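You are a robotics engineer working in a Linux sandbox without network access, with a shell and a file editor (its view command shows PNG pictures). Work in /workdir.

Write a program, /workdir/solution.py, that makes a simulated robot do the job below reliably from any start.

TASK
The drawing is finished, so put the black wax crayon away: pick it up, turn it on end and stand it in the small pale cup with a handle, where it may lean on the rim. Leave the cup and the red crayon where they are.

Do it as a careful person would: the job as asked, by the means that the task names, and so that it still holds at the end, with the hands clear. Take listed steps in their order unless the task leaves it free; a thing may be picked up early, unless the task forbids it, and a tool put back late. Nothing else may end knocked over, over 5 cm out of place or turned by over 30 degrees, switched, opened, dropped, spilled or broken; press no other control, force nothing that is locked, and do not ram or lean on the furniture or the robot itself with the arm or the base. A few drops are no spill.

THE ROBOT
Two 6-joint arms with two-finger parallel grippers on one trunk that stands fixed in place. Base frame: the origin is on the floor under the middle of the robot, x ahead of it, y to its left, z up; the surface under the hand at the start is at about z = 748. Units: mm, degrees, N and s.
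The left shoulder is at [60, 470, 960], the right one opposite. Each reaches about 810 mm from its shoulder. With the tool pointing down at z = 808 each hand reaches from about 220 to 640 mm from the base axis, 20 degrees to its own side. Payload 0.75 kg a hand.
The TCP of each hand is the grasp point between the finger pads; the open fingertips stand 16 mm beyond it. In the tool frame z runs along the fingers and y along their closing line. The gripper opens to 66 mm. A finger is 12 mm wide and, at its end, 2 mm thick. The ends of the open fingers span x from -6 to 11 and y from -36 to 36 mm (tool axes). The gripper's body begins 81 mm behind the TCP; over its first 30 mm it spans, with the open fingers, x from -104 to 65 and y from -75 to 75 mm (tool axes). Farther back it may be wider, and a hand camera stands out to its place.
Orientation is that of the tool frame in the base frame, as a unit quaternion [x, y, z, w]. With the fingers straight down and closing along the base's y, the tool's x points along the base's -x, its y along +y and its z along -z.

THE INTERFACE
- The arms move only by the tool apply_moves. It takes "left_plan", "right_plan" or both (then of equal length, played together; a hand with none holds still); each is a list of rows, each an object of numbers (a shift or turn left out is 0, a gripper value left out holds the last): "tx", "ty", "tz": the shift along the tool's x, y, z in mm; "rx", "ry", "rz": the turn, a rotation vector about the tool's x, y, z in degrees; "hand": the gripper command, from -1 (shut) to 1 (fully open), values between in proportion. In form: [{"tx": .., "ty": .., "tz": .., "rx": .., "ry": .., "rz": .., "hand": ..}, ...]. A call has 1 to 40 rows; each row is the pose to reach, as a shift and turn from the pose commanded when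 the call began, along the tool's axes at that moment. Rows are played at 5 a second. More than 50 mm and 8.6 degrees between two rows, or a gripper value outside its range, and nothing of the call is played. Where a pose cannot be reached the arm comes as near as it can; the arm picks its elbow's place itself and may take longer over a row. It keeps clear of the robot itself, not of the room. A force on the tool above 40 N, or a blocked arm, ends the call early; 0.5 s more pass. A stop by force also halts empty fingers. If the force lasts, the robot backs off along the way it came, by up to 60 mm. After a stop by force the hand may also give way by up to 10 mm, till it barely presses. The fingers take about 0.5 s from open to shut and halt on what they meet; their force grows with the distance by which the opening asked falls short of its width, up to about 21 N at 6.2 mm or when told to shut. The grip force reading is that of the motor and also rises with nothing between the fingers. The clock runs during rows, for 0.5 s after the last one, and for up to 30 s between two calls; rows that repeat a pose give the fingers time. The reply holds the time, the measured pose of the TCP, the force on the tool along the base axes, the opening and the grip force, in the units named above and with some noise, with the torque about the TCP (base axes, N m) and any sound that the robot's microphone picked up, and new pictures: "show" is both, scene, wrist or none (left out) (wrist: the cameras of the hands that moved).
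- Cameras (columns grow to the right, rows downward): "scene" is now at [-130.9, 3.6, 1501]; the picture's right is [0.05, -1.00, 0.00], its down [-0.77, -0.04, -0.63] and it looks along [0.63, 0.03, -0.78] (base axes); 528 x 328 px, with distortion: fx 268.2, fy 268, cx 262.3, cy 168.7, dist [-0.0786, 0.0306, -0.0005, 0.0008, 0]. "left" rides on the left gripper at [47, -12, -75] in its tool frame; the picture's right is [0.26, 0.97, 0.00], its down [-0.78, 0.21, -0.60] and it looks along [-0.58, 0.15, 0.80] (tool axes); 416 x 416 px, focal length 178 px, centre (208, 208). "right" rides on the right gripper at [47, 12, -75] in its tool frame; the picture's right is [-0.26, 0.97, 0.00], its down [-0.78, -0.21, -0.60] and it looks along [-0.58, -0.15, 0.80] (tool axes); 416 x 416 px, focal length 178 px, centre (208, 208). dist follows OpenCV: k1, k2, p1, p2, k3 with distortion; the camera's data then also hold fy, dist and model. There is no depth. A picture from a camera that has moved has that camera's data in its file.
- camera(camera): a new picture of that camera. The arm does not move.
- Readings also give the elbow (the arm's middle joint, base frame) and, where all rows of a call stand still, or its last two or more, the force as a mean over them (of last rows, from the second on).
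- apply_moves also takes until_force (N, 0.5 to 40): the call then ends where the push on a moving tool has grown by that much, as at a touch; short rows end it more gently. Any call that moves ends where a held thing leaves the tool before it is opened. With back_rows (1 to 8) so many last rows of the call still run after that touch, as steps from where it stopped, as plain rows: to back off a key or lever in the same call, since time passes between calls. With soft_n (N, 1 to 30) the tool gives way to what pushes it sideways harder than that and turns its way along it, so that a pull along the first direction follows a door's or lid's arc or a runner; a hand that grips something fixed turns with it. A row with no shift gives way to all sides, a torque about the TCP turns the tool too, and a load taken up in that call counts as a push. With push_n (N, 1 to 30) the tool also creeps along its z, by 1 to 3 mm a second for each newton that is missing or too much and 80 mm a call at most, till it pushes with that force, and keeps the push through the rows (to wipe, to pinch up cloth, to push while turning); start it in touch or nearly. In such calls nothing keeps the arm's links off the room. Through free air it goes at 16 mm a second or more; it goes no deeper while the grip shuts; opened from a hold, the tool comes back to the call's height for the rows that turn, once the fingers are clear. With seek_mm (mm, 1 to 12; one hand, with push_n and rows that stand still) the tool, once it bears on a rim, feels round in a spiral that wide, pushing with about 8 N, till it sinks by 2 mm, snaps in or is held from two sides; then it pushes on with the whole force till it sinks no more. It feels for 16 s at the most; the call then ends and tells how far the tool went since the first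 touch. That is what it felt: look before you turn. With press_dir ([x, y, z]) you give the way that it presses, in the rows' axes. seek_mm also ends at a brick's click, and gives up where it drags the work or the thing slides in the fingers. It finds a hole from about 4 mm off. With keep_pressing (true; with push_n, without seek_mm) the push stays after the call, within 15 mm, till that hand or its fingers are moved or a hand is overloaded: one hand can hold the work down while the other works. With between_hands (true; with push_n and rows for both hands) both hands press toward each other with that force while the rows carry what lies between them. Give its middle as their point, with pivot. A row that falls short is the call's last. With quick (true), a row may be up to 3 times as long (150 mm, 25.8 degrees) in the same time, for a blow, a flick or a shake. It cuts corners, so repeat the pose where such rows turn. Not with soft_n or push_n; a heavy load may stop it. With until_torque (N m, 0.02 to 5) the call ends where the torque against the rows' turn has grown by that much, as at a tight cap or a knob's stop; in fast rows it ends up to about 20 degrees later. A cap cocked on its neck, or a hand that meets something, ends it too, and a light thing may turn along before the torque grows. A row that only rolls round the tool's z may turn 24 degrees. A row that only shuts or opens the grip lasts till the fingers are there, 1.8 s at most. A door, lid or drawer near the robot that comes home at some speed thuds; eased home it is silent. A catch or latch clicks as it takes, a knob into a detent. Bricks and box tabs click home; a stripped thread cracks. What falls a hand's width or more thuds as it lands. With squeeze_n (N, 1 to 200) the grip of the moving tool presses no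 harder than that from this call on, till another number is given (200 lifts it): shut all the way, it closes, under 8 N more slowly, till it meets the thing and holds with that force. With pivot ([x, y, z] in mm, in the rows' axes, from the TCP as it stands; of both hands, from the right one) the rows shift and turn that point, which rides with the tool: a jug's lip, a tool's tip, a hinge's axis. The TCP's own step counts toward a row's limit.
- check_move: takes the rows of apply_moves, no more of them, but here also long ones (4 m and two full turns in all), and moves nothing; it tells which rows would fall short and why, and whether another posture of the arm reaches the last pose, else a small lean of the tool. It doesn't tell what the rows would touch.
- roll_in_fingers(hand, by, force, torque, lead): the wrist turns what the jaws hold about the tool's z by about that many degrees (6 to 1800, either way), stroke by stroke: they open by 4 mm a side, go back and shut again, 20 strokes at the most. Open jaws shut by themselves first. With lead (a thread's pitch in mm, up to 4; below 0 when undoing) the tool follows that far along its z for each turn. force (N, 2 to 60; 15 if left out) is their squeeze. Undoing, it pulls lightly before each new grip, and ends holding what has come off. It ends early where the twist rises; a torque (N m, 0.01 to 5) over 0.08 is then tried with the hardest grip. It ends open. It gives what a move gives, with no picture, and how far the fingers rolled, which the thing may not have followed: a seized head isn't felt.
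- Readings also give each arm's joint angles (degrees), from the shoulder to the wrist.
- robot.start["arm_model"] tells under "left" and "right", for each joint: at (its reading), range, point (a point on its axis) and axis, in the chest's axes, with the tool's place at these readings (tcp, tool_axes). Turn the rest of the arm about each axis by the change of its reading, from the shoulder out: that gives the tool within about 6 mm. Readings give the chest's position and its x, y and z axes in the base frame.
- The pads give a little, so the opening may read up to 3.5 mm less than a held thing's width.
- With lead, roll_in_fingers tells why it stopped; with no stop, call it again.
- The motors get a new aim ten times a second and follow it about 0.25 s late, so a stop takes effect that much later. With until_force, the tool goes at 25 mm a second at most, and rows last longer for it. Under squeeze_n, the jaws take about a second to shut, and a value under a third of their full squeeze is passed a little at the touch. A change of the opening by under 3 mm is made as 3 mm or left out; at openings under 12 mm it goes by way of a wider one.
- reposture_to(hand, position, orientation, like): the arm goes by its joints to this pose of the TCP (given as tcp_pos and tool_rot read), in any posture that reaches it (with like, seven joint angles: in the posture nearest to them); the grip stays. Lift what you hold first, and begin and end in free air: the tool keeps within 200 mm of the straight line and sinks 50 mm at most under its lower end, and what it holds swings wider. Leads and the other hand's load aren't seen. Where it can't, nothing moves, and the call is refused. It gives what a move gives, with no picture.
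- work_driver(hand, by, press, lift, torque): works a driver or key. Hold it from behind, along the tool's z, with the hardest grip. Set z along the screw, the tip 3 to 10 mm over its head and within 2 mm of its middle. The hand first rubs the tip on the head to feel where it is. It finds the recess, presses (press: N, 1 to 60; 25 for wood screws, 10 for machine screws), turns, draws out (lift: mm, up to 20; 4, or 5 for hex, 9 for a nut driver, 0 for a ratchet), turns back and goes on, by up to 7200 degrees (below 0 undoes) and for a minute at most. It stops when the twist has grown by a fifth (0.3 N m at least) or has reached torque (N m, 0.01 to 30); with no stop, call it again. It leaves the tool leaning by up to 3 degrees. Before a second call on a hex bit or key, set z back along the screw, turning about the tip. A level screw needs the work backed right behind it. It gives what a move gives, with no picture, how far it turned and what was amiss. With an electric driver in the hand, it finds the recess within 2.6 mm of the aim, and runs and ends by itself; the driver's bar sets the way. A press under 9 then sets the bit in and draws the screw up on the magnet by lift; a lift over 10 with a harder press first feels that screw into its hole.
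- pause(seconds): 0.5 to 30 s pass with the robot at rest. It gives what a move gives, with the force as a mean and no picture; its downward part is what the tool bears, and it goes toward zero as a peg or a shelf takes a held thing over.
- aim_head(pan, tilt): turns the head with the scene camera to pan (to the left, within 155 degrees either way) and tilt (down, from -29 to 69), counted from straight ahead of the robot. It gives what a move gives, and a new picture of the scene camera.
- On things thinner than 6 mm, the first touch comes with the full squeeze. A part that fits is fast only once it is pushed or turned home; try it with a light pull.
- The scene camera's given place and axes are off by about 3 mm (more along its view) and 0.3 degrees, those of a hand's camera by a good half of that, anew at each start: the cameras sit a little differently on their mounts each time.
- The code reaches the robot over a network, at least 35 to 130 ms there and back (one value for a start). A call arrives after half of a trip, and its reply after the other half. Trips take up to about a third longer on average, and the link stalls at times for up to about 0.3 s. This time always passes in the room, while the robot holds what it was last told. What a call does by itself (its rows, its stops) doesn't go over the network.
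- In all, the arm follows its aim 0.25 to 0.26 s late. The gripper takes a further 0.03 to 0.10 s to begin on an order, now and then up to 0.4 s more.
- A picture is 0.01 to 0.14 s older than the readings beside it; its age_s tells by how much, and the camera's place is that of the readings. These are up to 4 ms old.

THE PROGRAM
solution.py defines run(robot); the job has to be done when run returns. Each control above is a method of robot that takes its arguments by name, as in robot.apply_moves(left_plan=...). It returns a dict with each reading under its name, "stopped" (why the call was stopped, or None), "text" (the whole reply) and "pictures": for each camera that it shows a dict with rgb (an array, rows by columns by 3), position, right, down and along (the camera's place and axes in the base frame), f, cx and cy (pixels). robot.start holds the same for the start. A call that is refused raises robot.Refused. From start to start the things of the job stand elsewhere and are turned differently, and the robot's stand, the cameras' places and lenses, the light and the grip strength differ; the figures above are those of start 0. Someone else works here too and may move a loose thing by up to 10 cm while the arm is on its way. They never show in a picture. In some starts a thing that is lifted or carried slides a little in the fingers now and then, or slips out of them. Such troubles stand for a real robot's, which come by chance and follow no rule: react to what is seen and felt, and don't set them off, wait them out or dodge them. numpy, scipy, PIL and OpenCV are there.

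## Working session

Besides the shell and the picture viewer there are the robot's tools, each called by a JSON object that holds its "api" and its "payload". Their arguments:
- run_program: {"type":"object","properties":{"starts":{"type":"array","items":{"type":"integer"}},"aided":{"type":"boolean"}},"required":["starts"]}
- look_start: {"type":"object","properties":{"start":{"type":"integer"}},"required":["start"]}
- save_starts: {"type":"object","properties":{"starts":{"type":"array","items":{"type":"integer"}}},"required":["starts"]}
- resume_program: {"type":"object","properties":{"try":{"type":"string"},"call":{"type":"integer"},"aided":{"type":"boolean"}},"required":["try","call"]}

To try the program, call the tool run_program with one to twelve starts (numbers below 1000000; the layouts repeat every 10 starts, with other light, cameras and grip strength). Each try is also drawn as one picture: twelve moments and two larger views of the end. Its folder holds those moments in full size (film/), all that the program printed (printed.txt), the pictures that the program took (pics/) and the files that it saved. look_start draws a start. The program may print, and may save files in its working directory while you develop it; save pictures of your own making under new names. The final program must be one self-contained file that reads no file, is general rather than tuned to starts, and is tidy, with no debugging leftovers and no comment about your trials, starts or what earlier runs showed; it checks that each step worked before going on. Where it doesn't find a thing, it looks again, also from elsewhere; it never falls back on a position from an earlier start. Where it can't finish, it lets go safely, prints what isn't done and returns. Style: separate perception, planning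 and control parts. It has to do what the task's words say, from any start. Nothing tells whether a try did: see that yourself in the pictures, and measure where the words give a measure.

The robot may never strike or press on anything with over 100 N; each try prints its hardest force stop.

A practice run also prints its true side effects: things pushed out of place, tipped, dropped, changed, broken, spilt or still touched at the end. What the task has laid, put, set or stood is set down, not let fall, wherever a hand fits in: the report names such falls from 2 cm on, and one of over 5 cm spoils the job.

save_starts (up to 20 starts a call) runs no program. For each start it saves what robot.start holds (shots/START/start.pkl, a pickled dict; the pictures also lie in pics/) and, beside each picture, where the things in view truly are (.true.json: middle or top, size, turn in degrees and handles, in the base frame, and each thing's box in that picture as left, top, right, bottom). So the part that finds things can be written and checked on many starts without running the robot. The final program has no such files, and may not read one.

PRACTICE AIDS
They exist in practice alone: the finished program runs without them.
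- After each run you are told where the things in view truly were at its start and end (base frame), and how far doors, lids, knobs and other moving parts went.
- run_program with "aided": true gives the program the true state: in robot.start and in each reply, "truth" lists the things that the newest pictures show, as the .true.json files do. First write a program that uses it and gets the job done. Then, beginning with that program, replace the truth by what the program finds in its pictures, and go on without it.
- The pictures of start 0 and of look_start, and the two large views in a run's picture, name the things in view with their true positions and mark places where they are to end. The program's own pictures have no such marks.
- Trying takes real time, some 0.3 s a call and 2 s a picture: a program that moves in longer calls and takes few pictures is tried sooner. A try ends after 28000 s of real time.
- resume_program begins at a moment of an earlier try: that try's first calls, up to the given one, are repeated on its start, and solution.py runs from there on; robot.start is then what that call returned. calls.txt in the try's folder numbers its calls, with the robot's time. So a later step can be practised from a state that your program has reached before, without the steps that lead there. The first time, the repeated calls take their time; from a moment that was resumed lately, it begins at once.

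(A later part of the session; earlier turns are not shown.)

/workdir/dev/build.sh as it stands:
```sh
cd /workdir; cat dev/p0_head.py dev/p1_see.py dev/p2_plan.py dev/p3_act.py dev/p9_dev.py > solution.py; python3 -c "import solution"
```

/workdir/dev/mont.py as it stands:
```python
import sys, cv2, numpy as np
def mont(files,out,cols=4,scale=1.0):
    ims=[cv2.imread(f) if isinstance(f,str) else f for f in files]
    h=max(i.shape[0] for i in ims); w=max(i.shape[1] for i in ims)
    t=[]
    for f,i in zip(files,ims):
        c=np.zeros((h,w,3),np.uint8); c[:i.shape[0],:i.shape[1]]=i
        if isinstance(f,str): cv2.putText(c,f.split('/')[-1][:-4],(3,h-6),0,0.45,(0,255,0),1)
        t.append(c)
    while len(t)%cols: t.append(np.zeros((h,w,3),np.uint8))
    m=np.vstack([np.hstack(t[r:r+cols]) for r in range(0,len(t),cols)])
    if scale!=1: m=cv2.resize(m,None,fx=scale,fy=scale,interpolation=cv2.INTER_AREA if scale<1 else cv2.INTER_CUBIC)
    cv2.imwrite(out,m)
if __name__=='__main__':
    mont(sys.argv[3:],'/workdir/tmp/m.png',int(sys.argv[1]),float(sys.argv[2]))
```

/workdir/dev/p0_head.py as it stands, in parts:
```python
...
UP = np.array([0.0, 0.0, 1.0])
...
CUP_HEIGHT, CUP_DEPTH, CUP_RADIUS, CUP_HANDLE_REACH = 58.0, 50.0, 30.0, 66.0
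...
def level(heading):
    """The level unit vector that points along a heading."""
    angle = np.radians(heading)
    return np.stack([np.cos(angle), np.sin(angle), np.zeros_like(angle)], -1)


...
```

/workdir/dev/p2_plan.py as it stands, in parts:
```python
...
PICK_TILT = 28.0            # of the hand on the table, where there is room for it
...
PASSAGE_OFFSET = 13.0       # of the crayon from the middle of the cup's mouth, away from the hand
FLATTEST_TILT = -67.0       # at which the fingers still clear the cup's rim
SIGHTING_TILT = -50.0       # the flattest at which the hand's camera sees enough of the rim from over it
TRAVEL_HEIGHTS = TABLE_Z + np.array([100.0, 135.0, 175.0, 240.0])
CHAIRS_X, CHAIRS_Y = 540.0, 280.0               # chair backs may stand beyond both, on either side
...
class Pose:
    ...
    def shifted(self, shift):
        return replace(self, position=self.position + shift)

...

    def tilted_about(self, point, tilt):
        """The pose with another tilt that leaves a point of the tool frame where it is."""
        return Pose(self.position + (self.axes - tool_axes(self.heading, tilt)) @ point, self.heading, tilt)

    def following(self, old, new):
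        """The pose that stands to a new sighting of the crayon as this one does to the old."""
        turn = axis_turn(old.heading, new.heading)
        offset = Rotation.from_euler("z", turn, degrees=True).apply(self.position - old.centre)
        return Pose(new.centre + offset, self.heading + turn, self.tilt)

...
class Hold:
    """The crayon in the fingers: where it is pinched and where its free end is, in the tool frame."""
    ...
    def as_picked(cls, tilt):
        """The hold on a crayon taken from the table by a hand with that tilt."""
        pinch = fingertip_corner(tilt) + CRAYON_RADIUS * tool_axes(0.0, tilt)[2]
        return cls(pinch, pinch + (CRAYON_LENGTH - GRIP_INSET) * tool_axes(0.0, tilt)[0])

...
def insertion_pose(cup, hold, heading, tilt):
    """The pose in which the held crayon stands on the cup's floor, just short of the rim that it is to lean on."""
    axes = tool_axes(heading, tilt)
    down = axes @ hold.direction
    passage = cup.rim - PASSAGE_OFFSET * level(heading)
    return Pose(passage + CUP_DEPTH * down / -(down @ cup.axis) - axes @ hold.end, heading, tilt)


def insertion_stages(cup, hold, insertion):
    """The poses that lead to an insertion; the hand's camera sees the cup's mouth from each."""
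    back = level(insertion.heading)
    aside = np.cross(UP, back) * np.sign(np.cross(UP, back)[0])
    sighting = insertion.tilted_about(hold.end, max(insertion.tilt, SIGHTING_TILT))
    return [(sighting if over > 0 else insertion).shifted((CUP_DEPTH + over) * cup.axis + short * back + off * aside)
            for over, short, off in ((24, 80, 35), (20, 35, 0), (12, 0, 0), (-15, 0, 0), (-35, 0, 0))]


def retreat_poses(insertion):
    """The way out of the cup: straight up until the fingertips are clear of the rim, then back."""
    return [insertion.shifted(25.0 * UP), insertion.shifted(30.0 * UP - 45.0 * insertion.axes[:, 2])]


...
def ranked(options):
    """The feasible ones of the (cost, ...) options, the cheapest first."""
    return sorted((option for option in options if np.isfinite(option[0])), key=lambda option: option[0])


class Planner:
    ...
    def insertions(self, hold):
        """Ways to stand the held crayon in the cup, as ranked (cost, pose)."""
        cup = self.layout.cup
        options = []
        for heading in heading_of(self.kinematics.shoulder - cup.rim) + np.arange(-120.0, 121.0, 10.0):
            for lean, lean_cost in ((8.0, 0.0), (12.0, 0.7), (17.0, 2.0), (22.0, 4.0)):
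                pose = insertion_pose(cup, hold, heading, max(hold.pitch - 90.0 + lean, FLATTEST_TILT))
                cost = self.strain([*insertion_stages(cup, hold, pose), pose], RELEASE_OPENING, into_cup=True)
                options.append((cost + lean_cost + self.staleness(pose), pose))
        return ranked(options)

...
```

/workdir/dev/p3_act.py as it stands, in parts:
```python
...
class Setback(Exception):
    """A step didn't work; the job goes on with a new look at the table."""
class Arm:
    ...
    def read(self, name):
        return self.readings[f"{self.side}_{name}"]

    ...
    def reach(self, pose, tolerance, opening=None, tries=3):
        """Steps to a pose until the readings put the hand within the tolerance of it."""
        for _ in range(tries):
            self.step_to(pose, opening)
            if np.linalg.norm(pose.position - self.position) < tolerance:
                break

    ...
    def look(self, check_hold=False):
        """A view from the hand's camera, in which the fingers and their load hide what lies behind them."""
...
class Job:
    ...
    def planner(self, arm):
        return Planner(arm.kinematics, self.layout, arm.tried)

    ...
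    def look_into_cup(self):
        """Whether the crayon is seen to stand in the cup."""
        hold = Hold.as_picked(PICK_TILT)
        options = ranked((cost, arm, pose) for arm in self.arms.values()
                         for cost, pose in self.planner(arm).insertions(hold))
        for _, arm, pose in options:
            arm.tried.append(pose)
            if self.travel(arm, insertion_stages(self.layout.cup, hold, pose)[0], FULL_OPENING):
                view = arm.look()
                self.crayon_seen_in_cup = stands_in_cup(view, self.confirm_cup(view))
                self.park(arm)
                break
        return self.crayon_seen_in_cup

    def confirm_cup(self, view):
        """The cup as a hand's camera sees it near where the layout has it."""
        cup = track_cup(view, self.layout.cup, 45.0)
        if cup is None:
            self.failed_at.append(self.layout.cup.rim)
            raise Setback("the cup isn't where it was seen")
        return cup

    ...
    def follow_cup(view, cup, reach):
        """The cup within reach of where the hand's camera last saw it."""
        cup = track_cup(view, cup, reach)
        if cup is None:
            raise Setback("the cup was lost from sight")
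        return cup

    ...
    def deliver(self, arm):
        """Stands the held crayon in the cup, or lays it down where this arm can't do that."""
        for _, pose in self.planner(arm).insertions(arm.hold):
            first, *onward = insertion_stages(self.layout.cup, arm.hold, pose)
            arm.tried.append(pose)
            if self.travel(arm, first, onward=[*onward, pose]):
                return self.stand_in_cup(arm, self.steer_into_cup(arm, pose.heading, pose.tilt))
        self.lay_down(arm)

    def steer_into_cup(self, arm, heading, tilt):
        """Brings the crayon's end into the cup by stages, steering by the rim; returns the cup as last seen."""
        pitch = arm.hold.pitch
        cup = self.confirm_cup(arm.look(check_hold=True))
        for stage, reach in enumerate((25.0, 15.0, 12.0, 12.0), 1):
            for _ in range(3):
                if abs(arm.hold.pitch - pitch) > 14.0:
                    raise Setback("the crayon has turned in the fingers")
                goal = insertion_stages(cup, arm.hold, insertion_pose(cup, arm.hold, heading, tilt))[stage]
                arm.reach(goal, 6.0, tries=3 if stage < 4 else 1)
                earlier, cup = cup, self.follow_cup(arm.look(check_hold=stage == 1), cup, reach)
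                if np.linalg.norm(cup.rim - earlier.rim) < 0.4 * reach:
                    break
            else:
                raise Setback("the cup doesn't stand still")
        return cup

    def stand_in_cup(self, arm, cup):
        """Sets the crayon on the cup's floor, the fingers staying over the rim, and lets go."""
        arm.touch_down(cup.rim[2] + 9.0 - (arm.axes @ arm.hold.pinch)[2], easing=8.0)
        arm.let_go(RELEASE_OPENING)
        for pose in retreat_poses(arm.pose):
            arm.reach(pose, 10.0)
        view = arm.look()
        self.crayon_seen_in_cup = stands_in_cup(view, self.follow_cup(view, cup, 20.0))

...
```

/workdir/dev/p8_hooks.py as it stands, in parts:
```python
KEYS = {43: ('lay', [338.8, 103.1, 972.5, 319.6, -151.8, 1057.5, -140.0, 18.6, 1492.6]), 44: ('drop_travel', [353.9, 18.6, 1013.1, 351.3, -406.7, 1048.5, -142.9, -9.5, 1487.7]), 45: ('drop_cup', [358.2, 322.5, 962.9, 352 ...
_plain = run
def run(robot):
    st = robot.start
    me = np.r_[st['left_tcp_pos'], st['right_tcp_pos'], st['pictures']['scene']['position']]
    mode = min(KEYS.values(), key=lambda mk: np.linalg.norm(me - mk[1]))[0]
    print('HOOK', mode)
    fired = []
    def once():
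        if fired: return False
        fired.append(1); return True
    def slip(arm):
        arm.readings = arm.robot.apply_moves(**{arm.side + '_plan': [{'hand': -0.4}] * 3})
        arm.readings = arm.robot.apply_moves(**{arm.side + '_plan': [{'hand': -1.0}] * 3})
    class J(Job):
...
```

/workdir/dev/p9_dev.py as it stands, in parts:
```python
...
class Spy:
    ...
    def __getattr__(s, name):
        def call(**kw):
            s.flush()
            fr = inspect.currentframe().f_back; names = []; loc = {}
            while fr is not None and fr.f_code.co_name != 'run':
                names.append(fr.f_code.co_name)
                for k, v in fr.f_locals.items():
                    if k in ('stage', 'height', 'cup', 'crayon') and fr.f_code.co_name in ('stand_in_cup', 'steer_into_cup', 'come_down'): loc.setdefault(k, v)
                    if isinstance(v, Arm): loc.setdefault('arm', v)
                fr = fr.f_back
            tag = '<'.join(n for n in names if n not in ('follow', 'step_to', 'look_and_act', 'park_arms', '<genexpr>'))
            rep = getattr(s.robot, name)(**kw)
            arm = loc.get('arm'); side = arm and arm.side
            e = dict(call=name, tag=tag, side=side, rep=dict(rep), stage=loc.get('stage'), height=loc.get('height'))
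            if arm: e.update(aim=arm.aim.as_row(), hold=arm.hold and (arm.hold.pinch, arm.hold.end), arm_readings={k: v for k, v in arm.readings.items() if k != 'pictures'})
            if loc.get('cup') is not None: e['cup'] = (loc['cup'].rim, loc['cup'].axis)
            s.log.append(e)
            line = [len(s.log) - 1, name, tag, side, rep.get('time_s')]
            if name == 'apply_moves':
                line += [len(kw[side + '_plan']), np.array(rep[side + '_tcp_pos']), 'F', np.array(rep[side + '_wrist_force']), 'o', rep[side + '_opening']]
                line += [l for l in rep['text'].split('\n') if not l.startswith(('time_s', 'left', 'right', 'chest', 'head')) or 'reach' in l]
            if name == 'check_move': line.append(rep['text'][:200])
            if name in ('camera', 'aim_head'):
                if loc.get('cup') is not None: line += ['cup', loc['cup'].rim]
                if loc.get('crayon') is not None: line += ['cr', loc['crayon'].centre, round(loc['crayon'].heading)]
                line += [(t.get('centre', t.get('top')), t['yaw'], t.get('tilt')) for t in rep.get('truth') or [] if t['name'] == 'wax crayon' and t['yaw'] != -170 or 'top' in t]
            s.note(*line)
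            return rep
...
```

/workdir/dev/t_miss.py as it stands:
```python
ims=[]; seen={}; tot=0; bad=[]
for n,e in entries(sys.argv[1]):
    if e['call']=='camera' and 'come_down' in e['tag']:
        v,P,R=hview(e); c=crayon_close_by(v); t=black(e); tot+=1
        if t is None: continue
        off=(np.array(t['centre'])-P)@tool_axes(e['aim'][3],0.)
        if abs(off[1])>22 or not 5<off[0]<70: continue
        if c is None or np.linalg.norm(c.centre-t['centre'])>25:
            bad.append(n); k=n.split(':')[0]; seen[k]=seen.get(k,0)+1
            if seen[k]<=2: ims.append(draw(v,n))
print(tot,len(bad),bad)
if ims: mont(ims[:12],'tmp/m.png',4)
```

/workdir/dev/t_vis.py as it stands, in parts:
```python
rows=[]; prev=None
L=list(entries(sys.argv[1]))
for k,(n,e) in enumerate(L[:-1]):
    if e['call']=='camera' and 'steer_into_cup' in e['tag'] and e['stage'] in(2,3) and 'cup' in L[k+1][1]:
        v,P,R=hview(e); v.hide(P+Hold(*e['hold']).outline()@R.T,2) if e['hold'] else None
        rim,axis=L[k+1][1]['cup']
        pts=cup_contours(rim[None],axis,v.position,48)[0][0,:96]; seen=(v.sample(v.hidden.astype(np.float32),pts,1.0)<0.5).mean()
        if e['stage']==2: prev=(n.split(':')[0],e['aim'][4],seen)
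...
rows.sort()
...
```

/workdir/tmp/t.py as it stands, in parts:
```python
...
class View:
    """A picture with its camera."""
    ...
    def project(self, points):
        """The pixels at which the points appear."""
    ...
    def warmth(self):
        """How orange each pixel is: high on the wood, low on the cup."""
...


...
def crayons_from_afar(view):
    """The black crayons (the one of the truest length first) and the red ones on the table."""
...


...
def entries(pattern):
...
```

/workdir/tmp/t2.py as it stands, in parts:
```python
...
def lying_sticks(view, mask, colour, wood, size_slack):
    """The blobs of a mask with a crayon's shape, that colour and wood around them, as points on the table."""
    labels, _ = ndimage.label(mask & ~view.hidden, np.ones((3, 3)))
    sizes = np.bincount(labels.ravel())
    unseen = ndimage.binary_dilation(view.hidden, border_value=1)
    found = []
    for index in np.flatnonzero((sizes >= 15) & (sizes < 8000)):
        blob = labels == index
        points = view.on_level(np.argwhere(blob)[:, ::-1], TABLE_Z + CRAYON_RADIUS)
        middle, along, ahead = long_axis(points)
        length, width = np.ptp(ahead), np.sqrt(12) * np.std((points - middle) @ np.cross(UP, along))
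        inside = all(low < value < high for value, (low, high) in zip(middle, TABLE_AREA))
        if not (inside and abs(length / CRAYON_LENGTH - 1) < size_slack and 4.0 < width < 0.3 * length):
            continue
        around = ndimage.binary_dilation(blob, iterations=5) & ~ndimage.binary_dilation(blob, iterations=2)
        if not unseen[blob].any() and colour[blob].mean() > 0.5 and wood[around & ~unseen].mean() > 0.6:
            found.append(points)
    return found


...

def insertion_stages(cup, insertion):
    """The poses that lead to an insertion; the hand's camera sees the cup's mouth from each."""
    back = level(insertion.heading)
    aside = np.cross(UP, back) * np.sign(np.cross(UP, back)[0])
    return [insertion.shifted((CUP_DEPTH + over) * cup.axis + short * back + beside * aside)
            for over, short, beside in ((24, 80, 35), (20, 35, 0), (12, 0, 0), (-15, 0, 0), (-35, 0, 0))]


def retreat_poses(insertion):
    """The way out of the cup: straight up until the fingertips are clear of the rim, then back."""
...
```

```bash
cd /workdir; cat dev/p0_head.py dev/p1_see.py dev/p2_plan.py dev/t_log.py dev/t_vis.py > tmp/t.py && python3 tmp/t.py 'runs/023_*'; grep -lE "leant|blocked|topped" runs/023_*/trace.txt; grep -E "camera|aim_head|let_go" runs/023_start117/trace.txt | cut -c1-200; for s in 111 112; do echo == $s; grep -E "deliver" runs/023_start$s/trace.txt | cut -c1-200; done
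```

```text
 -50.0 seen  33 shift  4.1 023/118
 -50.0 seen  40 shift  8.3 023/113
 -50.0 seen  42 shift  6.1 023/117
 -50.0 seen  46 shift  3.6 023/111
 -50.0 seen  46 shift  5.7 023/110
 -50.0 seen  46 shift  5.8 023/115
 -50.0 seen  47 shift  7.4 023/114
 -50.0 seen  49 shift  4.1 023/116
 -50.0 seen  50 shift  1.0 023/119
 -40.3 seen  64 shift  0.8 023/112
5 aim_head survey None 7.2 ([384.0, -207.0, 753.0], 124.0, 0) ([286.0, 110.0, 755.0], 147.0, None)
8 camera look<come_down<fetch right None cr [ 380.6 -206.5  753.5] -145 ([384.0, -207.0, 753.0], 124.0, 0) ([286.0, 110.0, 755.0], 147.0, None)
10 camera look<come_down<fetch right None cr [ 392.5 -202.1  746.2] 30 ([390.0, -124.0, 754.0], -122.0, 121) ([286.0, 110.0, 755.0], 147.0, None)
14 aim_head survey None 18.4 ([397.0, -113.0, 754.0], -122.0, 104) ([286.0, 110.0, 755.0], 147.0, None)
17 camera look<come_down<fetch right None cr [ 393.5 -116.   753.5] 149 ([397.0, -113.0, 754.0], -122.0, 104) ([286.0, 110.0, 755.0], 147.0, None)
19 camera look<come_down<fetch right None cr [ 400.6 -119.6  745.4] -34 ([397.0, -113.0, 754.0], -122.0, 104) ([286.0, 110.0, 755.0], 147.0, None)
21 camera look<come_down<fetch right None cr [ 396.  -115.   748.9] -34 ([397.0, -113.0, 754.0], -122.0, 104) ([286.0, 110.0, 755.0], 147.0, None)
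35 apply_moves let_go<move_into_open<_moved<fetch right 42.8 5 [348.5 -78.7 766.2] F [ -4.2 -11.1   4. ] o 40.6
40 aim_head survey None 50.2 ([366.0, -89.0, 754.0], -122.0, 110) ([286.0, 110.0, 755.0], 147.0, None)
43 camera look<come_down<fetch right None cr [362.4 -92.5 753.5] 149 ([366.0, -89.0, 754.0], -122.0, 110) ([286.0, 110.0, 755.0], 147.0, None)
45 camera look<come_down<fetch right None cr [368.3 -87.7 746.8] -35 ([366.0, -89.0, 754.0], -122.0, 110) ([286.0, 110.0, 755.0], 147.0, None)
47 camera look<come_down<fetch right None cr [367.  -88.3 750.5] -35 ([366.0, -89.0, 754.0], -122.0, 110) ([286.0, 110.0, 755.0], 147.0, None)
56 camera look<pick_up<fetch right None ([370.0, -106.0, 838.0], -119.0, 106) ([286.0, 110.0, 755.0], 147.0, None)
60 camera look<steer_into_cup<deliver right None ([323.0, 49.0, 867.0], -58.0, 96) ([286.0, 110.0, 755.0], 147.0, None)
62 camera look<steer_into_cup<deliver right None cup [294.  107.1 813.8] ([293.0, 90.0, 870.0], -58.0, 96) ([286.0, 110.0, 755.0], 147.0, None)
64 camera look<steer_into_cup<deliver right None cup [290.1 112.4 807.3] ([289.0, 133.0, 854.0], -58.0, 96) ([286.0, 110.0, 755.0], 147.0, None)
67 camera look<steer_into_cup<deliver right None cup [288.4 113.7 807.8] ([284.0, 128.0, 833.0], -60.0, 91) ([286.0, 110.0, 755.0], 147.0, None)
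71 camera look<steer_into_cup<deliver right None cup [290.7 108.1 806.3] ([284.0, 119.0, 825.0], -59.0, 93) ([286.0, 110.0, 755.0], 147.0, None)
73 camera look<steer_into_cup<deliver right None cup [291.3 108.5 806. ] ([287.0, 125.0, 832.0], -60.0, 92) ([286.0, 110.0, 755.0], 147.0, None)
95 apply_moves let_go<stand_in_cup<deliver right 116.4 5 [294.8 119.2 819.2] F [0.8 0.6 1.9] o 22.4
99 camera look<stand_in_cup<deliver right None cup [291.  108.2 806.5] ([283.0, 128.0, 795.0], -63.0, 87) ([287.0, 111.0, 755.0], 148.0, None)
103 aim_head survey None 130.3 ([283.0, 128.0, 795.0], -63.0, 87) ([287.0, 111.0, 755.0], 148.0, None)
107 camera look<come_down<fetch right None cr [ 397.3 -543.6  753.5] 176 ([283.0, 128.0, 795.0], -63.0, 87) ([287.0, 111.0, 755.0], 148.0, None)
111 aim_head survey None 148.4 ([283.0, 128.0, 795.0], -63.0, 87) ([287.0, 111.0, 755.0], 148.0, None)
115 camera look<come_down<fetch right None cr [ 395.2 -543.5  753.5] 177 ([283.0, 128.0, 795.0], -63.0, 87) ([287.0, 111.0, 755.0], 148.0, None)
119 aim_head survey None 167.1 ([283.0, 128.0, 795.0], -63.0, 87) ([287.0, 111.0, 755.0], 148.0, None)
== 111
58 check_move can_follow<travel<deliver right None every row is in reach
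59 apply_moves travel<deliver right 76.7 15 [345.1 -48.1 868.2] F [10.6 17.1 -3.3] o 9.4
60 apply_moves travel<deliver right 80.3 15 [313.5   9.3 895.9] F [-12.9 -13.1   2.5] o 9.4
61 camera look<steer_into_cup<deliver right None ([314.0, 9.0, 868.0], -160.0, 63) ([248.0, 45.0, 755.0], -120.0, None)
62 apply_moves reach<steer_into_cup<deliver right 83.0 4 [258.8  28.6 880.8] F [12.4 14.5 -6.7] o 9.4
63 apply_moves reach<steer_into_cup<deliver right 84.0 2 [255.9  28.7 893.2] F [ 1.7  2.1 -8.4] o 9.4
64 camera look<steer_into_cup<deliver right None cup [250.7  41.5 812.4] ([255.0, 28.0, 866.0], -160.0, 62) ([248.0, 45.0, 755.0], -120.0, None)
65 apply_moves reach<steer_into_cup<deliver right 86.2 3 [238.8  64.  904.8] F [ -8.3 -14.9   2.1] o 9.4
66 apply_moves reach<steer_into_cup<deliver right 87.3 2 [240.7  67.  890. ] F [1.7 1.6 5.6] o 9.4
67 apply_moves reach<steer_into_cup<deliver right 88.3 2 [239.2  64.9 885.1] F [3.  2.4 5.5] o 9.4
68 camera look<steer_into_cup<deliver right None cup [248.5  47.6 808.5] ([239.0, 65.0, 858.0], -160.0, 64) ([248.0, 45.0, 755.0], -120.0, None)
69 apply_moves reach<steer_into_cup<deliver right 90.5 4 [248.3  57.3 858.1] F [1.2 3.5 4.2] o 9.4
70 camera look<steer_into_cup<deliver right None cup [249.2  51.4 806.5] ([244.0, 63.0, 829.0], -160.0, 79) ([248.0, 45.0, 755.0], -120.0, None)
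71 apply_moves reach<steer_into_cup<deliver right 92.4 2 [247.5  47.9 849.8] F [ 5.1  9.5 -3.3] o 9.4
72 apply_moves reach<steer_into_cup<deliver right 93.5 2 [246.9  46.3 850.7] F [ 3.2  6.  -9.6] o 9.4
73 apply_moves reach<steer_into_cup<deliver right 94.5 2 [248.7  48.3 860.3] F [-2.7 -1.1 -9. ] o 9.4
74 camera look<steer_into_cup<deliver right None cup [250.6  48.1 810.9] ([244.0, 53.0, 832.0], -160.0, 77) ([248.0, 45.0, 755.0], -120.0, None)
75 apply_moves reach<steer_into_cup<deliver right 96.4 2 [251.2  52.1 863.6] F [ -8.5 -11.7   5.6] o 9.4
76 camera look<steer_into_cup<deliver right None cup [250.1  48.  810.8] ([247.0, 57.0, 835.0], -160.0, 78) ([248.0, 45.0, 755.0], -120.0, None)
77 apply_moves touch_down<stand_in_cup<deliver right 98.4 3 [251.4  52.3 862.1] F [ -8.  -10.8   5.2] o 9.4
78 apply_moves touch_down<stand_in_cup<deliver right 99.7 3 [251.6  52.5 860.1] F [ -7.  -10.2   5.1] o 9.4
79 apply_moves touch_down<stand_in_cup<deliver right 100.9 3 [251.5  52.5 856.9] F [ -6.2 -11.1   6.2] o 9.4
80 apply_moves touch_down<stand_in_cup<deliver right 102.3 3 [251.3  52.8 854.9] F [-5.7 -9.3  5.2] o 9.4
81 apply_moves touch_down<stand_in_cup<deliver right 103.5 3 [251.3  52.5 852.1] F [-6.4 -8.8  4.9] o 9.4
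82 apply_moves touch_down<stand_in_cup<deliver right 104.8 3 [251.4  52.6 849.9] F [-5.9 -7.7  6.2] o 9.4
83 apply_moves touch_down<stand_in_cup<deliver right 106.0 3 [251.3  52.7 847.4] F [-5.6 -8.3  6.5] o 9.4
84 apply_moves touch_down<stand_in_cup<deliver right 107.3 3 [251.4  52.7 844.8] F [-6.9 -8.5  6.6] o 9.4
85 apply_moves touch_down<stand_in_cup<deliver right 108.5 3 [251.5  52.5 842.3] F [-6.  -8.4  5.1] o 9.4
86 apply_moves touch_down<stand_in_cup<deliver right 109.8 3 [251.4  52.4 839.6] F [ -8.2 -10.5   6. ] o 9.4
87 apply_moves touch_down<stand_in_cup<deliver right 111.0 3 [251.4  52.3 837.7] F [-5.9 -7.9  5.7] o 9.4
88 apply_moves touch_down<stand_in_cup<deliver right 112.3 3 [251.5  52.4 835.3] F [-6.  -8.5  5.4] o 9.4
89 apply_moves touch_down<stand_in_cup<deliver right 113.5 3 [251.4  52.2 833.1] F [-5.5 -8.3  5.3] o 9.4
90 apply_moves touch_down<stand_in_cup<deliver right 114.8 3 [251.2  52.  829.8] F [ -7.7 -10.8   6.9] o 9.4
91 apply_moves touch_down<stand_in_cup<deliver right 116.1 3 [251.1  51.7 826.4] F [ -8.  -10.1   6.4] o 9.4
92 apply_moves touch_down<stand_in_cup<deliver right 117.3 3 [251.3  52.2 824.5] F [ -8.8 -10.6   6.4] o 9.4
93 apply_moves touch_down<stand_in_cup<deliver right 118.6 3 [251.8  52.9 824.5] F [-10.1 -12.4   9.8] o 9.4
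94 apply_moves touch_down<stand_in_cup<deliver right 119.9 3 [252.2  53.5 824.4] F [-10.4 -12.6  10.7] o 9.5
95 apply_moves touch_down<stand_in_cup<deliver right 120.9 2 [252.1  53.5 824.4] F [-0.8 -1.3  1.3] o 9.5
96 apply_moves let_go<stand_in_cup<deliver right 122.8 5 [252.   53.2 823.9] F [3.8 2.3 1. ] o 21.4
97 apply_moves reach<stand_in_cup<deliver right 123.8 2 [250.7  51.6 835. ] F [ 10.2  13.1 -10.2] o 21.4
98 apply_moves reach<stand_in_cup<deliver right 124.8 2 [250.9  51.  845.3] F [ 0.9  1.4 -8.9] o 21.4
99 apply_moves reach<stand_in_cup<deliver right 126.1 3 [273.7  21.6 876.8] F [ 9.9 13.3 -8.2] o 21.4
100 camera look<stand_in_cup<deliver right None cup [250.5  48.4 810.9] ([246.0, 61.0, 795.0], -163.0, 74) ([248.0, 46.0, 755.0], -121.0, None)
== 112
34 check_move can_follow<travel<deliver left None every row is in reach
35 apply_moves travel<deliver left 53.0 17 [413.6 364.8 884.2] F [12.7 -6.9 -4.8] o 9.4
36 apply_moves travel<deliver left 56.9 16 [401.1 425.3 903.2] F [ 1.7 -0.4  4.4] o 9.4
37 camera look<steer_into_cup<deliver left None ([394.0, 425.0, 869.0], 152.0, 104) ([387.0, 352.0, 755.0], -103.0, None)
38 apply_moves reach<steer_into_cup<deliver left 59.1 3 [377.4 379.9 897.6] F [12.3  4.1 -3.4] o 9.4
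39 apply_moves reach<steer_into_cup<deliver left 60.1 2 [377.9 379.  902.4] F [-0.3  0.4 -9.9] o 9.4
40 camera look<steer_into_cup<deliver left None cup [393.  353.7 817.4] ([370.0, 379.0, 868.0], 152.0, 103) ([387.0, 352.0, 755.0], -103.0, None)
41 apply_moves reach<steer_into_cup<deliver left 62.2 3 [393.4 342.6 902.6] F [-10.5   2.6   1.5] o 9.4
42 apply_moves reach<steer_into_cup<deliver left 63.2 2 [395.7 342.4 896.6] F [-7.6  1.1  3.7] o 9.4
43 camera look<steer_into_cup<deliver left None cup [393.3 350.8 813.8] ([389.0, 342.0, 862.0], 152.0, 104) ([387.0, 352.0, 755.0], -103.0, None)
44 apply_moves reach<steer_into_cup<deliver left 65.0 2 [399.7 344.8 871.9] F [ 3.1 -0.1  6.7] o 9.4
45 camera look<steer_into_cup<deliver left None cup [392.5 352.2 814.5] ([393.0, 344.0, 838.0], 152.0, 104) ([387.0, 352.0, 755.0], -103.0, None)
46 apply_moves reach<steer_into_cup<deliver left 66.9 2 [395.7 344.8 845.5] F [3.4 0.6 6.2] o 9.4
47 camera look<steer_into_cup<deliver left None cup [393.  352.9 811.2] ([388.0, 344.0, 812.0], 152.0, 104) ([387.0, 352.0, 755.0], -103.0, None)
48 apply_moves touch_down<stand_in_cup<deliver left 68.7 3 [395.4 344.9 843.4] F [1.  0.9 5.6] o 9.4
49 apply_moves touch_down<stand_in_cup<deliver left 69.9 3 [396.3 345.  841.3] F [2.5 0.9 5.3] o 9.4
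50 apply_moves touch_down<stand_in_cup<deliver left 71.1 3 [396.2 345.1 839.1] F [1.9 1.6 5.7] o 9.4
51 apply_moves touch_down<stand_in_cup<deliver left 72.3 3 [395.9 344.9 835.1] F [1.6 0.4 5.8] o 9.4
52 apply_moves touch_down<stand_in_cup<deliver left 73.5 3 [396.2 344.9 832.9] F [1.7 0.  5.7] o 9.4
53 apply_moves touch_down<stand_in_cup<deliver left 74.8 3 [395.9 344.8 830.3] F [-0.2  0.   5.6] o 9.4
54 apply_moves touch_down<stand_in_cup<deliver left 76.0 3 [395.9 345.1 828.4] F [1.7 0.3 5.6] o 9.4
55 apply_moves touch_down<stand_in_cup<deliver left 77.2 3 [396.4 344.4 827.2] F [-0.2 -0.2  9.1] o 9.4
56 apply_moves touch_down<stand_in_cup<deliver left 78.4 3 [397.3 344.5 827. ] F [ 0.1  0.3 10.5] o 9.4
57 apply_moves touch_down<stand_in_cup<deliver left 79.4 2 [395.6 345.  826.9] F [ 5.8 -1.8 -2.7] o 9.4
58 apply_moves let_go<stand_in_cup<deliver left 81.2 5 [394.2 345.6 826.2] F [ 3.4 -1.4 -2.6] o 22.6
59 apply_moves reach<stand_in_cup<deliver left 82.2 2 [389.2 346.1 844.5] F [-0.9 -1.6 -9.2] o 22.6
60 apply_moves reach<stand_in_cup<deliver left 83.5 3 [385.3 372.9 891.1] F [ -1.1  -1.6 -10. ] o 22.6
61 camera look<stand_in_cup<deliver left None cup [393.1 354.2 811.1] ([387.0, 349.0, 788.0], 154.0, 110) ([386.0, 353.0, 755.0], -103.0, None)
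```

```bash
cd /workdir && cat > dev/t_s13.py <<'E'
rows=[]; est={}
L=list(entries(sys.argv[1]))
for k,(n,e) in enumerate(L[:-1]):
    if e['call']=='camera' and 'steer_into_cup' in e['tag']:
        run=n.split(':')[0]
        if e['stage'] is None: est={'run':run}
        if 'cup' in L[k+1][1] and e['hold']: est[e['stage'] or 0]=L[k+1][1]['cup'][0]; est['pitch']=Hold(*e['hold']).pitch; est['t%s'%e['stage']]=e['aim'][4]
        if e['stage']==4 and all(s in est for s in (1,2,3,4)) and 'done' not in est:
            est['done']=1; ref=(est[3]+est[4])/2
            rows.append((est['pitch'],est['t2'],est['t4'],*[np.linalg.norm((est[s]-ref)[:2]) for s in (1,2)],*[(est[s]-ref)[2] for s in (1,2)],run))
rows.sort()
for r in rows: print('pitch %5.1f tilt %5.1f %5.1f  s1 %4.1f s2 %4.1f  dz %5.1f %5.1f %s'%r)
E
cat dev/p0_head.py dev/p1_see.py dev/p2_plan.py dev/t_log.py dev/t_s13.py > tmp/t.py && python3 tmp/t.py 'runs/0[12][0-37]_*' | grep -v "010/\|011/"
cat dev/p0_head.py dev/p1_see.py dev/p2_plan.py dev/t_log.py > tmp/t.py; cat >> tmp/t.py <<'E'
E={int(n.split(':')[1]):e for n,e in entries('runs/023_start117')}
v=View(E[103]['rep']['pictures']['scene']); im=(v.rgb[:,:,::-1]*255).astype(np.uint8)
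u=v.project(np.array([397,-543,753.])).astype(int); print(u, crayons_from_afar(v)[0])
a=cv2.resize(im[u[1]-40:u[1]+40,u[0]-40:u[0]+40],None,fx=6,fy=6,interpolation=cv2.INTER_CUBIC)
mont([cv2.resize(im,None,fx=1.46,fy=1.46),a],'tmp/m.png',2,1)
print((v.rgb[u[1],u[0]-10:u[0]+11]*100).T.round()); print((v.warmth[u[1],u[0]-10:u[0]+11]*100).round(), np.quantile(v.warmth,.9))
E
python3 tmp/t.py
```

```text
pitch   1.7 tilt -50.0 -67.0  s1  7.4 s2  7.6  dz   0.7   2.9 023/114
pitch   5.3 tilt -50.0 -67.0  s1  7.9 s2  7.7  dz  -3.7  -2.5 022/59
pitch   8.7 tilt -67.0 -67.0  s1  0.6 s2  7.4  dz   2.2  -0.8 017/55
pitch   8.7 tilt -50.0 -67.0  s1  6.2 s2  6.3  dz   0.9   1.5 023/115
pitch   9.7 tilt -50.0 -65.0  s1  4.2 s2  6.0  dz   1.1   1.6 023/117
pitch  10.1 tilt -50.0 -67.0  s1  5.1 s2  4.9  dz  -0.6   2.3 023/116
pitch  10.8 tilt -67.0 -67.0  s1  0.4 s2  4.7  dz   2.9   1.0 020/105
pitch  11.6 tilt -67.0 -67.0  s1  5.5 s2  4.3  dz  -1.0  -1.5 017/53
pitch  12.9 tilt -64.4 -64.4  s1  2.4 s2  7.6  dz   0.8  -1.6 012/35
pitch  13.0 tilt -67.0 -67.0  s1  1.5 s2 10.1  dz   3.1  -0.9 021/46
pitch  13.5 tilt -67.0 -67.0  s1  1.3 s2  5.7  dz   0.7  -0.2 021/48
pitch  13.5 tilt -67.0 -67.0  s1  2.8 s2  5.4  dz  -0.4  -2.8 020/108
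pitch  13.5 tilt -50.0 -65.0  s1  2.2 s2  4.8  dz  -3.0   1.8 023/118
pitch  14.0 tilt -50.0 -58.0  s1  0.6 s2  1.8  dz  -4.4  -1.5 023/119
pitch  15.0 tilt -67.0 -67.0  s1  9.7 s2 11.1  dz  -4.5  -3.2 017/64
pitch  15.0 tilt -60.4 -60.4  s1  2.1 s2  1.5  dz  -0.9   1.0 013/48
pitch  15.5 tilt -50.0 -67.0  s1  5.5 s2  5.8  dz  -1.1   0.9 023/110
pitch  15.5 tilt -67.0 -67.0  s1  2.6 s2  1.3  dz  -0.0  -0.4 017/58
pitch  15.5 tilt -50.0 -66.5  s1 10.1 s2  8.0  dz  -4.3  -4.0 023/113
pitch  16.0 tilt -60.9 -60.9  s1  4.2 s2  3.1  dz   0.8   2.2 012/38
pitch  17.0 tilt -50.0 -66.0  s1  2.0 s2  3.4  dz  -2.4  -4.4 023/111
pitch  17.9 tilt -64.3 -64.3  s1  2.4 s2  4.9  dz  -0.8  -1.4 021/61
pitch  20.1 tilt -61.2 -61.2  s1  1.9 s2  9.4  dz   3.1  -2.8 020/72
pitch  20.6 tilt -55.9 -55.9  s1  1.5 s2  3.2  dz   0.0  -1.1 013/61
pitch  20.8 tilt -56.4 -56.4  s1  1.8 s2  3.3  dz  -0.1   0.8 013/47
pitch  20.8 tilt -61.1 -61.1  s1  0.6 s2  0.8  dz   0.7   1.8 017/50
pitch  21.2 tilt -62.3 -62.3  s1  1.6 s2  4.7  dz   0.0  -1.6 020/101
pitch  21.6 tilt -60.8 -60.8  s1  1.0 s2  0.4  dz  -0.9   0.4 020/109
pitch  21.6 tilt -61.1 -61.1  s1  1.0 s2  2.2  dz   0.8   1.3 020/107
pitch  22.0 tilt -56.0 -56.0  s1  1.3 s2  2.6  dz  -0.8   1.2 017/39
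pitch  22.8 tilt -59.6 -59.6  s1  2.9 s2  5.7  dz   3.1   0.9 020/82
pitch  22.8 tilt -58.8 -58.8  s1  1.2 s2  1.9  dz   2.4   4.0 017/60
pitch  22.8 tilt -61.2 -61.2  s1  0.7 s2  3.7  dz   0.7   0.0 017/57
pitch  23.2 tilt -56.0 -56.0  s1  1.1 s2  0.5  dz  -0.9   0.2 013/46
pitch  23.2 tilt -56.0 -56.0  s1  1.3 s2  1.5  dz  -1.3   0.8 012/39
pitch  23.6 tilt -57.1 -57.1  s1  1.8 s2  1.2  dz  -0.0   0.8 017/56
pitch  23.6 tilt -59.6 -59.6  s1  1.2 s2  2.2  dz   0.6  -0.5 017/71
pitch  23.6 tilt -58.8 -58.8  s1  1.5 s2  2.1  dz   0.7   0.8 020/106
pitch  23.9 tilt -49.7 -49.7  s1  4.6 s2  4.0  dz   0.8   1.5 013/54
pitch  24.6 tilt -57.1 -57.1  s1  2.9 s2  5.0  dz   2.6   0.8 021/52
pitch  24.7 tilt -42.5 -42.5  s1  2.9 s2  2.8  dz  -0.3  -0.9 021/49
pitch  25.2 tilt -55.9 -55.9  s1  1.7 s2  3.3  dz   0.1   0.7 021/47
pitch  25.5 tilt -51.9 -51.9  s1  1.0 s2  2.8  dz  -0.8   1.8 012/36
pitch  25.5 tilt -41.9 -41.9  s1  2.8 s2  2.2  dz   3.4   4.1 020/62
pitch  26.4 tilt -41.3 -41.3  s1  0.7 s2  0.4  dz   0.9   0.6 020/100
pitch  26.7 tilt -41.0 -41.0  s1  5.5 s2  2.0  dz   0.2   0.1 012/33
pitch  26.7 tilt -51.6 -51.6  s1  6.2 s2  3.2  dz  -1.7   1.0 012/34
pitch  27.0 tilt -54.7 -54.7  s1  5.8 s2  4.1  dz  -2.8  -3.0 020/103
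pitch  27.0 tilt -51.6 -51.6  s1  1.3 s2  0.3  dz   0.0  -0.1 012/41
pitch  27.0 tilt -52.2 -52.2  s1  1.7 s2  1.5  dz  -2.1  -0.2 013/49
pitch  27.0 tilt -55.6 -55.6  s1  4.4 s2  2.8  dz  -3.3  -0.4 021/51
pitch  27.3 tilt -55.0 -55.0  s1  3.0 s2  3.3  dz   1.7   1.8 021/54
pitch  28.0 tilt -51.0 -51.0  s1  3.4 s2  3.6  dz  -1.9   1.6 012/40
pitch  28.0 tilt -40.0 -40.0  s1  1.7 s2  1.8  dz  -4.0  -0.7 017/69
pitch  28.0 tilt -49.3 -49.3  s1  2.5 s2  2.6  dz   2.7   2.0 012/32
pitch  28.0 tilt -51.0 -51.0  s1  2.3 s2  1.9  dz   2.3   2.8 013/52
pitch  28.3 tilt -40.3 -40.3  s1  2.7 s2  1.4  dz   2.7   3.3 023/112
pitch  28.7 tilt -52.8 -52.8  s1  2.6 s2  1.2  dz  -2.2  -0.3 013/51
pitch  28.7 tilt -48.9 -48.9  s1  3.7 s2  3.4  dz   1.4   0.9 021/44
pitch  28.7 tilt -50.0 -50.0  s1  2.1 s2  1.8  dz  -0.8   2.3 012/37
pitch  29.0 tilt -54.0 -54.0  s1  3.9 s2  7.1  dz  -1.0  -2.9 020/104
pitch  29.4 tilt -38.6 -38.6  s1  3.7 s2  2.5  dz   0.8   2.5 012/42
pitch  29.4 tilt -42.3 -42.3  s1  0.6 s2  1.3  dz  -2.9  -0.8 013/59
pitch  29.7 tilt -39.7 -39.7  s1  1.8 s2  0.3  dz  -0.8  -1.2 012/31
pitch  29.7 tilt -38.3 -38.3  s1  1.0 s2  0.6  dz   0.3   0.3 013/43
pitch  30.8 tilt -47.9 -47.9  s1  4.0 s2  5.3  dz   0.4  -0.5 013/44
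pitch  34.0 tilt -41.1 -41.1  s1  1.3 s2  0.3  dz   0.4   0.2 021/43
[413 165] [Crayon(centre=array([ 397.3, -543.6,  753.5]), heading=176.47430538963002)]
[[56. 58. 60. 61. 61. 58. 44. 31. 25. 22. 21. 22. 22. 26. 28. 27. 26. 27. 26. 26. 30.]
 [25. 25. 27. 28. 28. 29. 22. 16. 15. 13. 13. 13. 14. 18. 19. 18. 16. 18. 18. 17. 21.]
 [ 9. 10. 11. 10. 11. 14. 11.  9.  9.  8.  9.  9.  9. 13. 14. 13. 11. 12. 12. 11. 15.]]
[64. 64. 62. 64. 63. 55. 52. 47. 39. 37. 33. 32. 35. 29. 28. 30. 32. 31. 30. 33. 29.] 0.5542383
```

View /workdir/tmp/m.png

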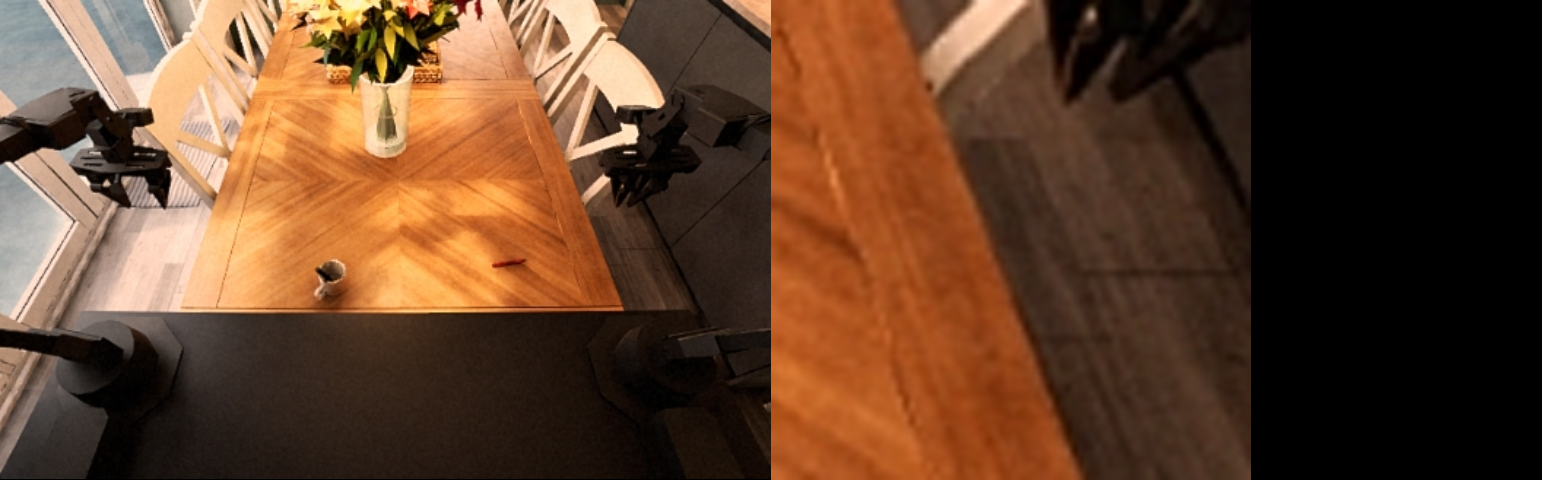

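```bash
cd /workdir && python3 - <<'E'
def sub(path, pairs):
    s=open(path).read()
    for a,b in pairs:
        assert s.count(a)==1,(path,a,s.count(a))
        s=s.replace(a,b)
    open(path,'w').write(s)
s=open('dev/p2_plan.py').read()
old_tilted=s[s.index("    def tilted_about"):s.index("    def following")]
old_stages=s[s.index("def insertion_stages"):s.index("def retreat_poses")]
sub('dev/p2_plan.py',[
('''SIGHTING_TILT = -50.0       # the flattest at which the hand's camera sees enough of the rim from over it
''',''),
(old_tilted,''),
(old_stages,'''def insertion_stages(cup, insertion):
    """The poses that lead to an insertion, in order and by name."""
    back = level(insertion.heading)
    aside = np.cross(UP, back) * np.sign(np.cross(UP, back)[0])
    return {name: insertion.shifted((CUP_DEPTH + over) * cup.axis + short * back + off * aside)
            for name, (over, short, off) in INSERTION_STAGES.items()}


'''),
('''FLATTEST_TILT = -67.0 ''','''INSERTION_STAGES = {        # the crayon's end over the rim, short of its place in the cup, and aside from it
    "afar": (24, 80, 35), "beside": (20, 35, 0), "over": (12, 0, 0), "inside": (-15, 0, 0), "deep": (-35, 0, 0)}
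FLATTEST_TILT = -67.0 '''),
("[*insertion_stages(cup, hold, pose), pose]","[*insertion_stages(cup, pose).values(), pose]"),
])
s=open('dev/p3_act.py').read()
old_steer=s[s.index("    def steer_into_cup"):s.index("    def stand_in_cup")]
sub('dev/p3_act.py',[
('''        hold = Hold.as_picked(PICK_TILT)
        options = ranked((cost, arm, pose) for arm in self.arms.values()
                         for cost, pose in self.planner(arm).insertions(hold))
''','''        options = ranked((cost, arm, pose) for arm in self.arms.values()
                         for cost, pose in self.planner(arm).insertions(Hold.as_picked(PICK_TILT)))
'''),
("insertion_stages(self.layout.cup, hold, pose)[0]",'insertion_stages(self.layout.cup, pose)["afar"]'),
("insertion_stages(self.layout.cup, arm.hold, pose)","insertion_stages(self.layout.cup, pose).values()"),
(old_steer,'''    def steer_into_cup(self, arm, heading, tilt):
        """Brings the crayon's end into the cup by stages, steering by the rim; returns the cup as last seen."""
        planned_pitch = arm.hold.pitch

        def go_to(stage, cup):
            if abs(arm.hold.pitch - planned_pitch) > 14.0:
                raise Setback("the crayon has turned in the fingers")
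            pose = insertion_stages(cup, insertion_pose(cup, arm.hold, heading, tilt))[stage]
            arm.reach(pose, 6.0, tries=1 if stage == "deep" else 3)

        def settle_at(stage, cup, reach):
            for _ in range(3):
                go_to(stage, cup)
                earlier, cup = cup, self.follow_cup(arm.look(check_hold=stage == "beside"), cup, reach)
                if np.linalg.norm(cup.rim - earlier.rim) < 0.4 * reach:
                    return cup
            raise Setback("the cup doesn't stand still")

        cup = settle_at("beside", self.confirm_cup(arm.look(check_hold=True)), 25.0)
        go_to("over", cup)      # from here the camera sees too little of the rim to steer by
        return settle_at("deep", settle_at("inside", cup, 15.0), 12.0)

'''),
])
sub('dev/p1_see.py',[
('''        if not unseen[blob].any() and colour[blob].mean() > 0.5 and wood[around & ~unseen].mean() > 0.6:
''','''        lighter_wood = wood & (view.rgb[..., 1] > 1.5 * np.median(view.rgb[blob, 1]))
        if not unseen[blob].any() and colour[blob].mean() > 0.5 and lighter_wood[around & ~unseen].mean() > 0.6:
'''),
("that colour and wood around them, as points","that colour and lighter wood around, as points"),
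])
s=open('dev/p9_dev.py').read().replace("('stand_in_cup', 'steer_into_cup', 'come_down')","('stand_in_cup', 'steer_into_cup', 'come_down', 'go_to', 'settle_at')"); open('dev/p9_dev.py','w').write(s)
E
cat > dev/t_red.py <<'E'
cnt=miss=extra=0
for n,e in entries('runs/0*'):
    if e['call']=='aim_head' and e['rep'].get('truth'):
        T=[t for t in e['rep']['truth'] if t['name']=='wax crayon' and t['yaw']==-170 and t['tilt']==0]
        if not T: continue
        r=crayons_from_afar(View(e['rep']['pictures']['scene']))[1]; cnt+=1
        ok=[np.linalg.norm(c.centre-T[0]['centre'])<20 for c in r]
        if not any(ok): miss+=1; print('red miss',n)
        extra+=len(ok)-sum(ok)
print(cnt,miss,extra)
E
(cat dev/p0_head.py dev/p1_see.py dev/p2_plan.py dev/t_log.py dev/t_miss.py > tmp/t1.py && python3 tmp/t1.py 'runs/0[12]*'; cat dev/p0_head.py dev/p1_see.py dev/p2_plan.py dev/t_log.py dev/t_red.py > tmp/t3.py && python3 tmp/t3.py) > tmp/o1.txt 2>&1 &
cat dev/p0_head.py dev/p1_see.py dev/p2_plan.py dev/t_log.py dev/t_false.py > tmp/t2.py && python3 tmp/t2.py; wait; cat tmp/o1.txt
```

```text
miss 011/13:16 [228.0, -122.0, 754.0]
miss 013/44:32 [321.0, -20.0, 754.0]
false 013/59:5 [318.4  77.3 753.5] 148 [51.1 65.1]
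miss 021/44:32 [322.0, -15.0, 754.0]
miss 021/44:33 [322.0, -15.0, 754.0]
miss 021/44:34 [322.0, -15.0, 754.0]
miss 021/59:35 [295.0, 47.0, 754.0]
miss 021/59:36 [295.0, 47.0, 754.0]
378 235 [12.1 12.6 70.8 71.8 71.8 72.4 72.5 72.5 72.6 72.8] [24.3 25.2 53.3 54.1 54.3 54.4 54.5 54.5 54.6 54.7]
470 25 ['010/13:17', '010/13:23', '010/13:63', '010/13:69', '010/13:109', '010/13:115', '010/13:155', '010/13:161', '010/15:17', '010/15:23', '010/15:63', '010/15:69', '010/15:109', '010/17:17', '010/19:18', '010/26:8', '010/26:14', '010/26:54', '010/26:60', '010/26:100', '010/26:106', '010/26:146', '010/26:152', '023/111:10', '023/118:10']
356 0 0
```

```bash
cd /workdir && python3 - <<'E'
s=open('dev/p8_hooks.py').read()
a=s.index('KEYS = '); b=s.index('_plain = run')
s=s[:a]+s[b:]
s=s.replace("""    mode = min(KEYS.values(), key=lambda mk: np.linalg.norm(me - mk[1]))[0]
""","""    modes = ['drop_travel', 'drop_cup1', 'drop_travel', 'drop_cup1', 'turn', 'drop_lift', 'drop_travel']
    mode = modes[int(abs(me).sum() * 10) % len(modes)]
""")
open('dev/p8_hooks2.py','w').write(s)
E
cat dev/p0_head.py dev/p1_see.py dev/p2_plan.py dev/p3_act.py dev/p8_hooks2.py dev/p9_dev.py > solution.py; python3 -c "import solution"
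```

```text
(no output)
```

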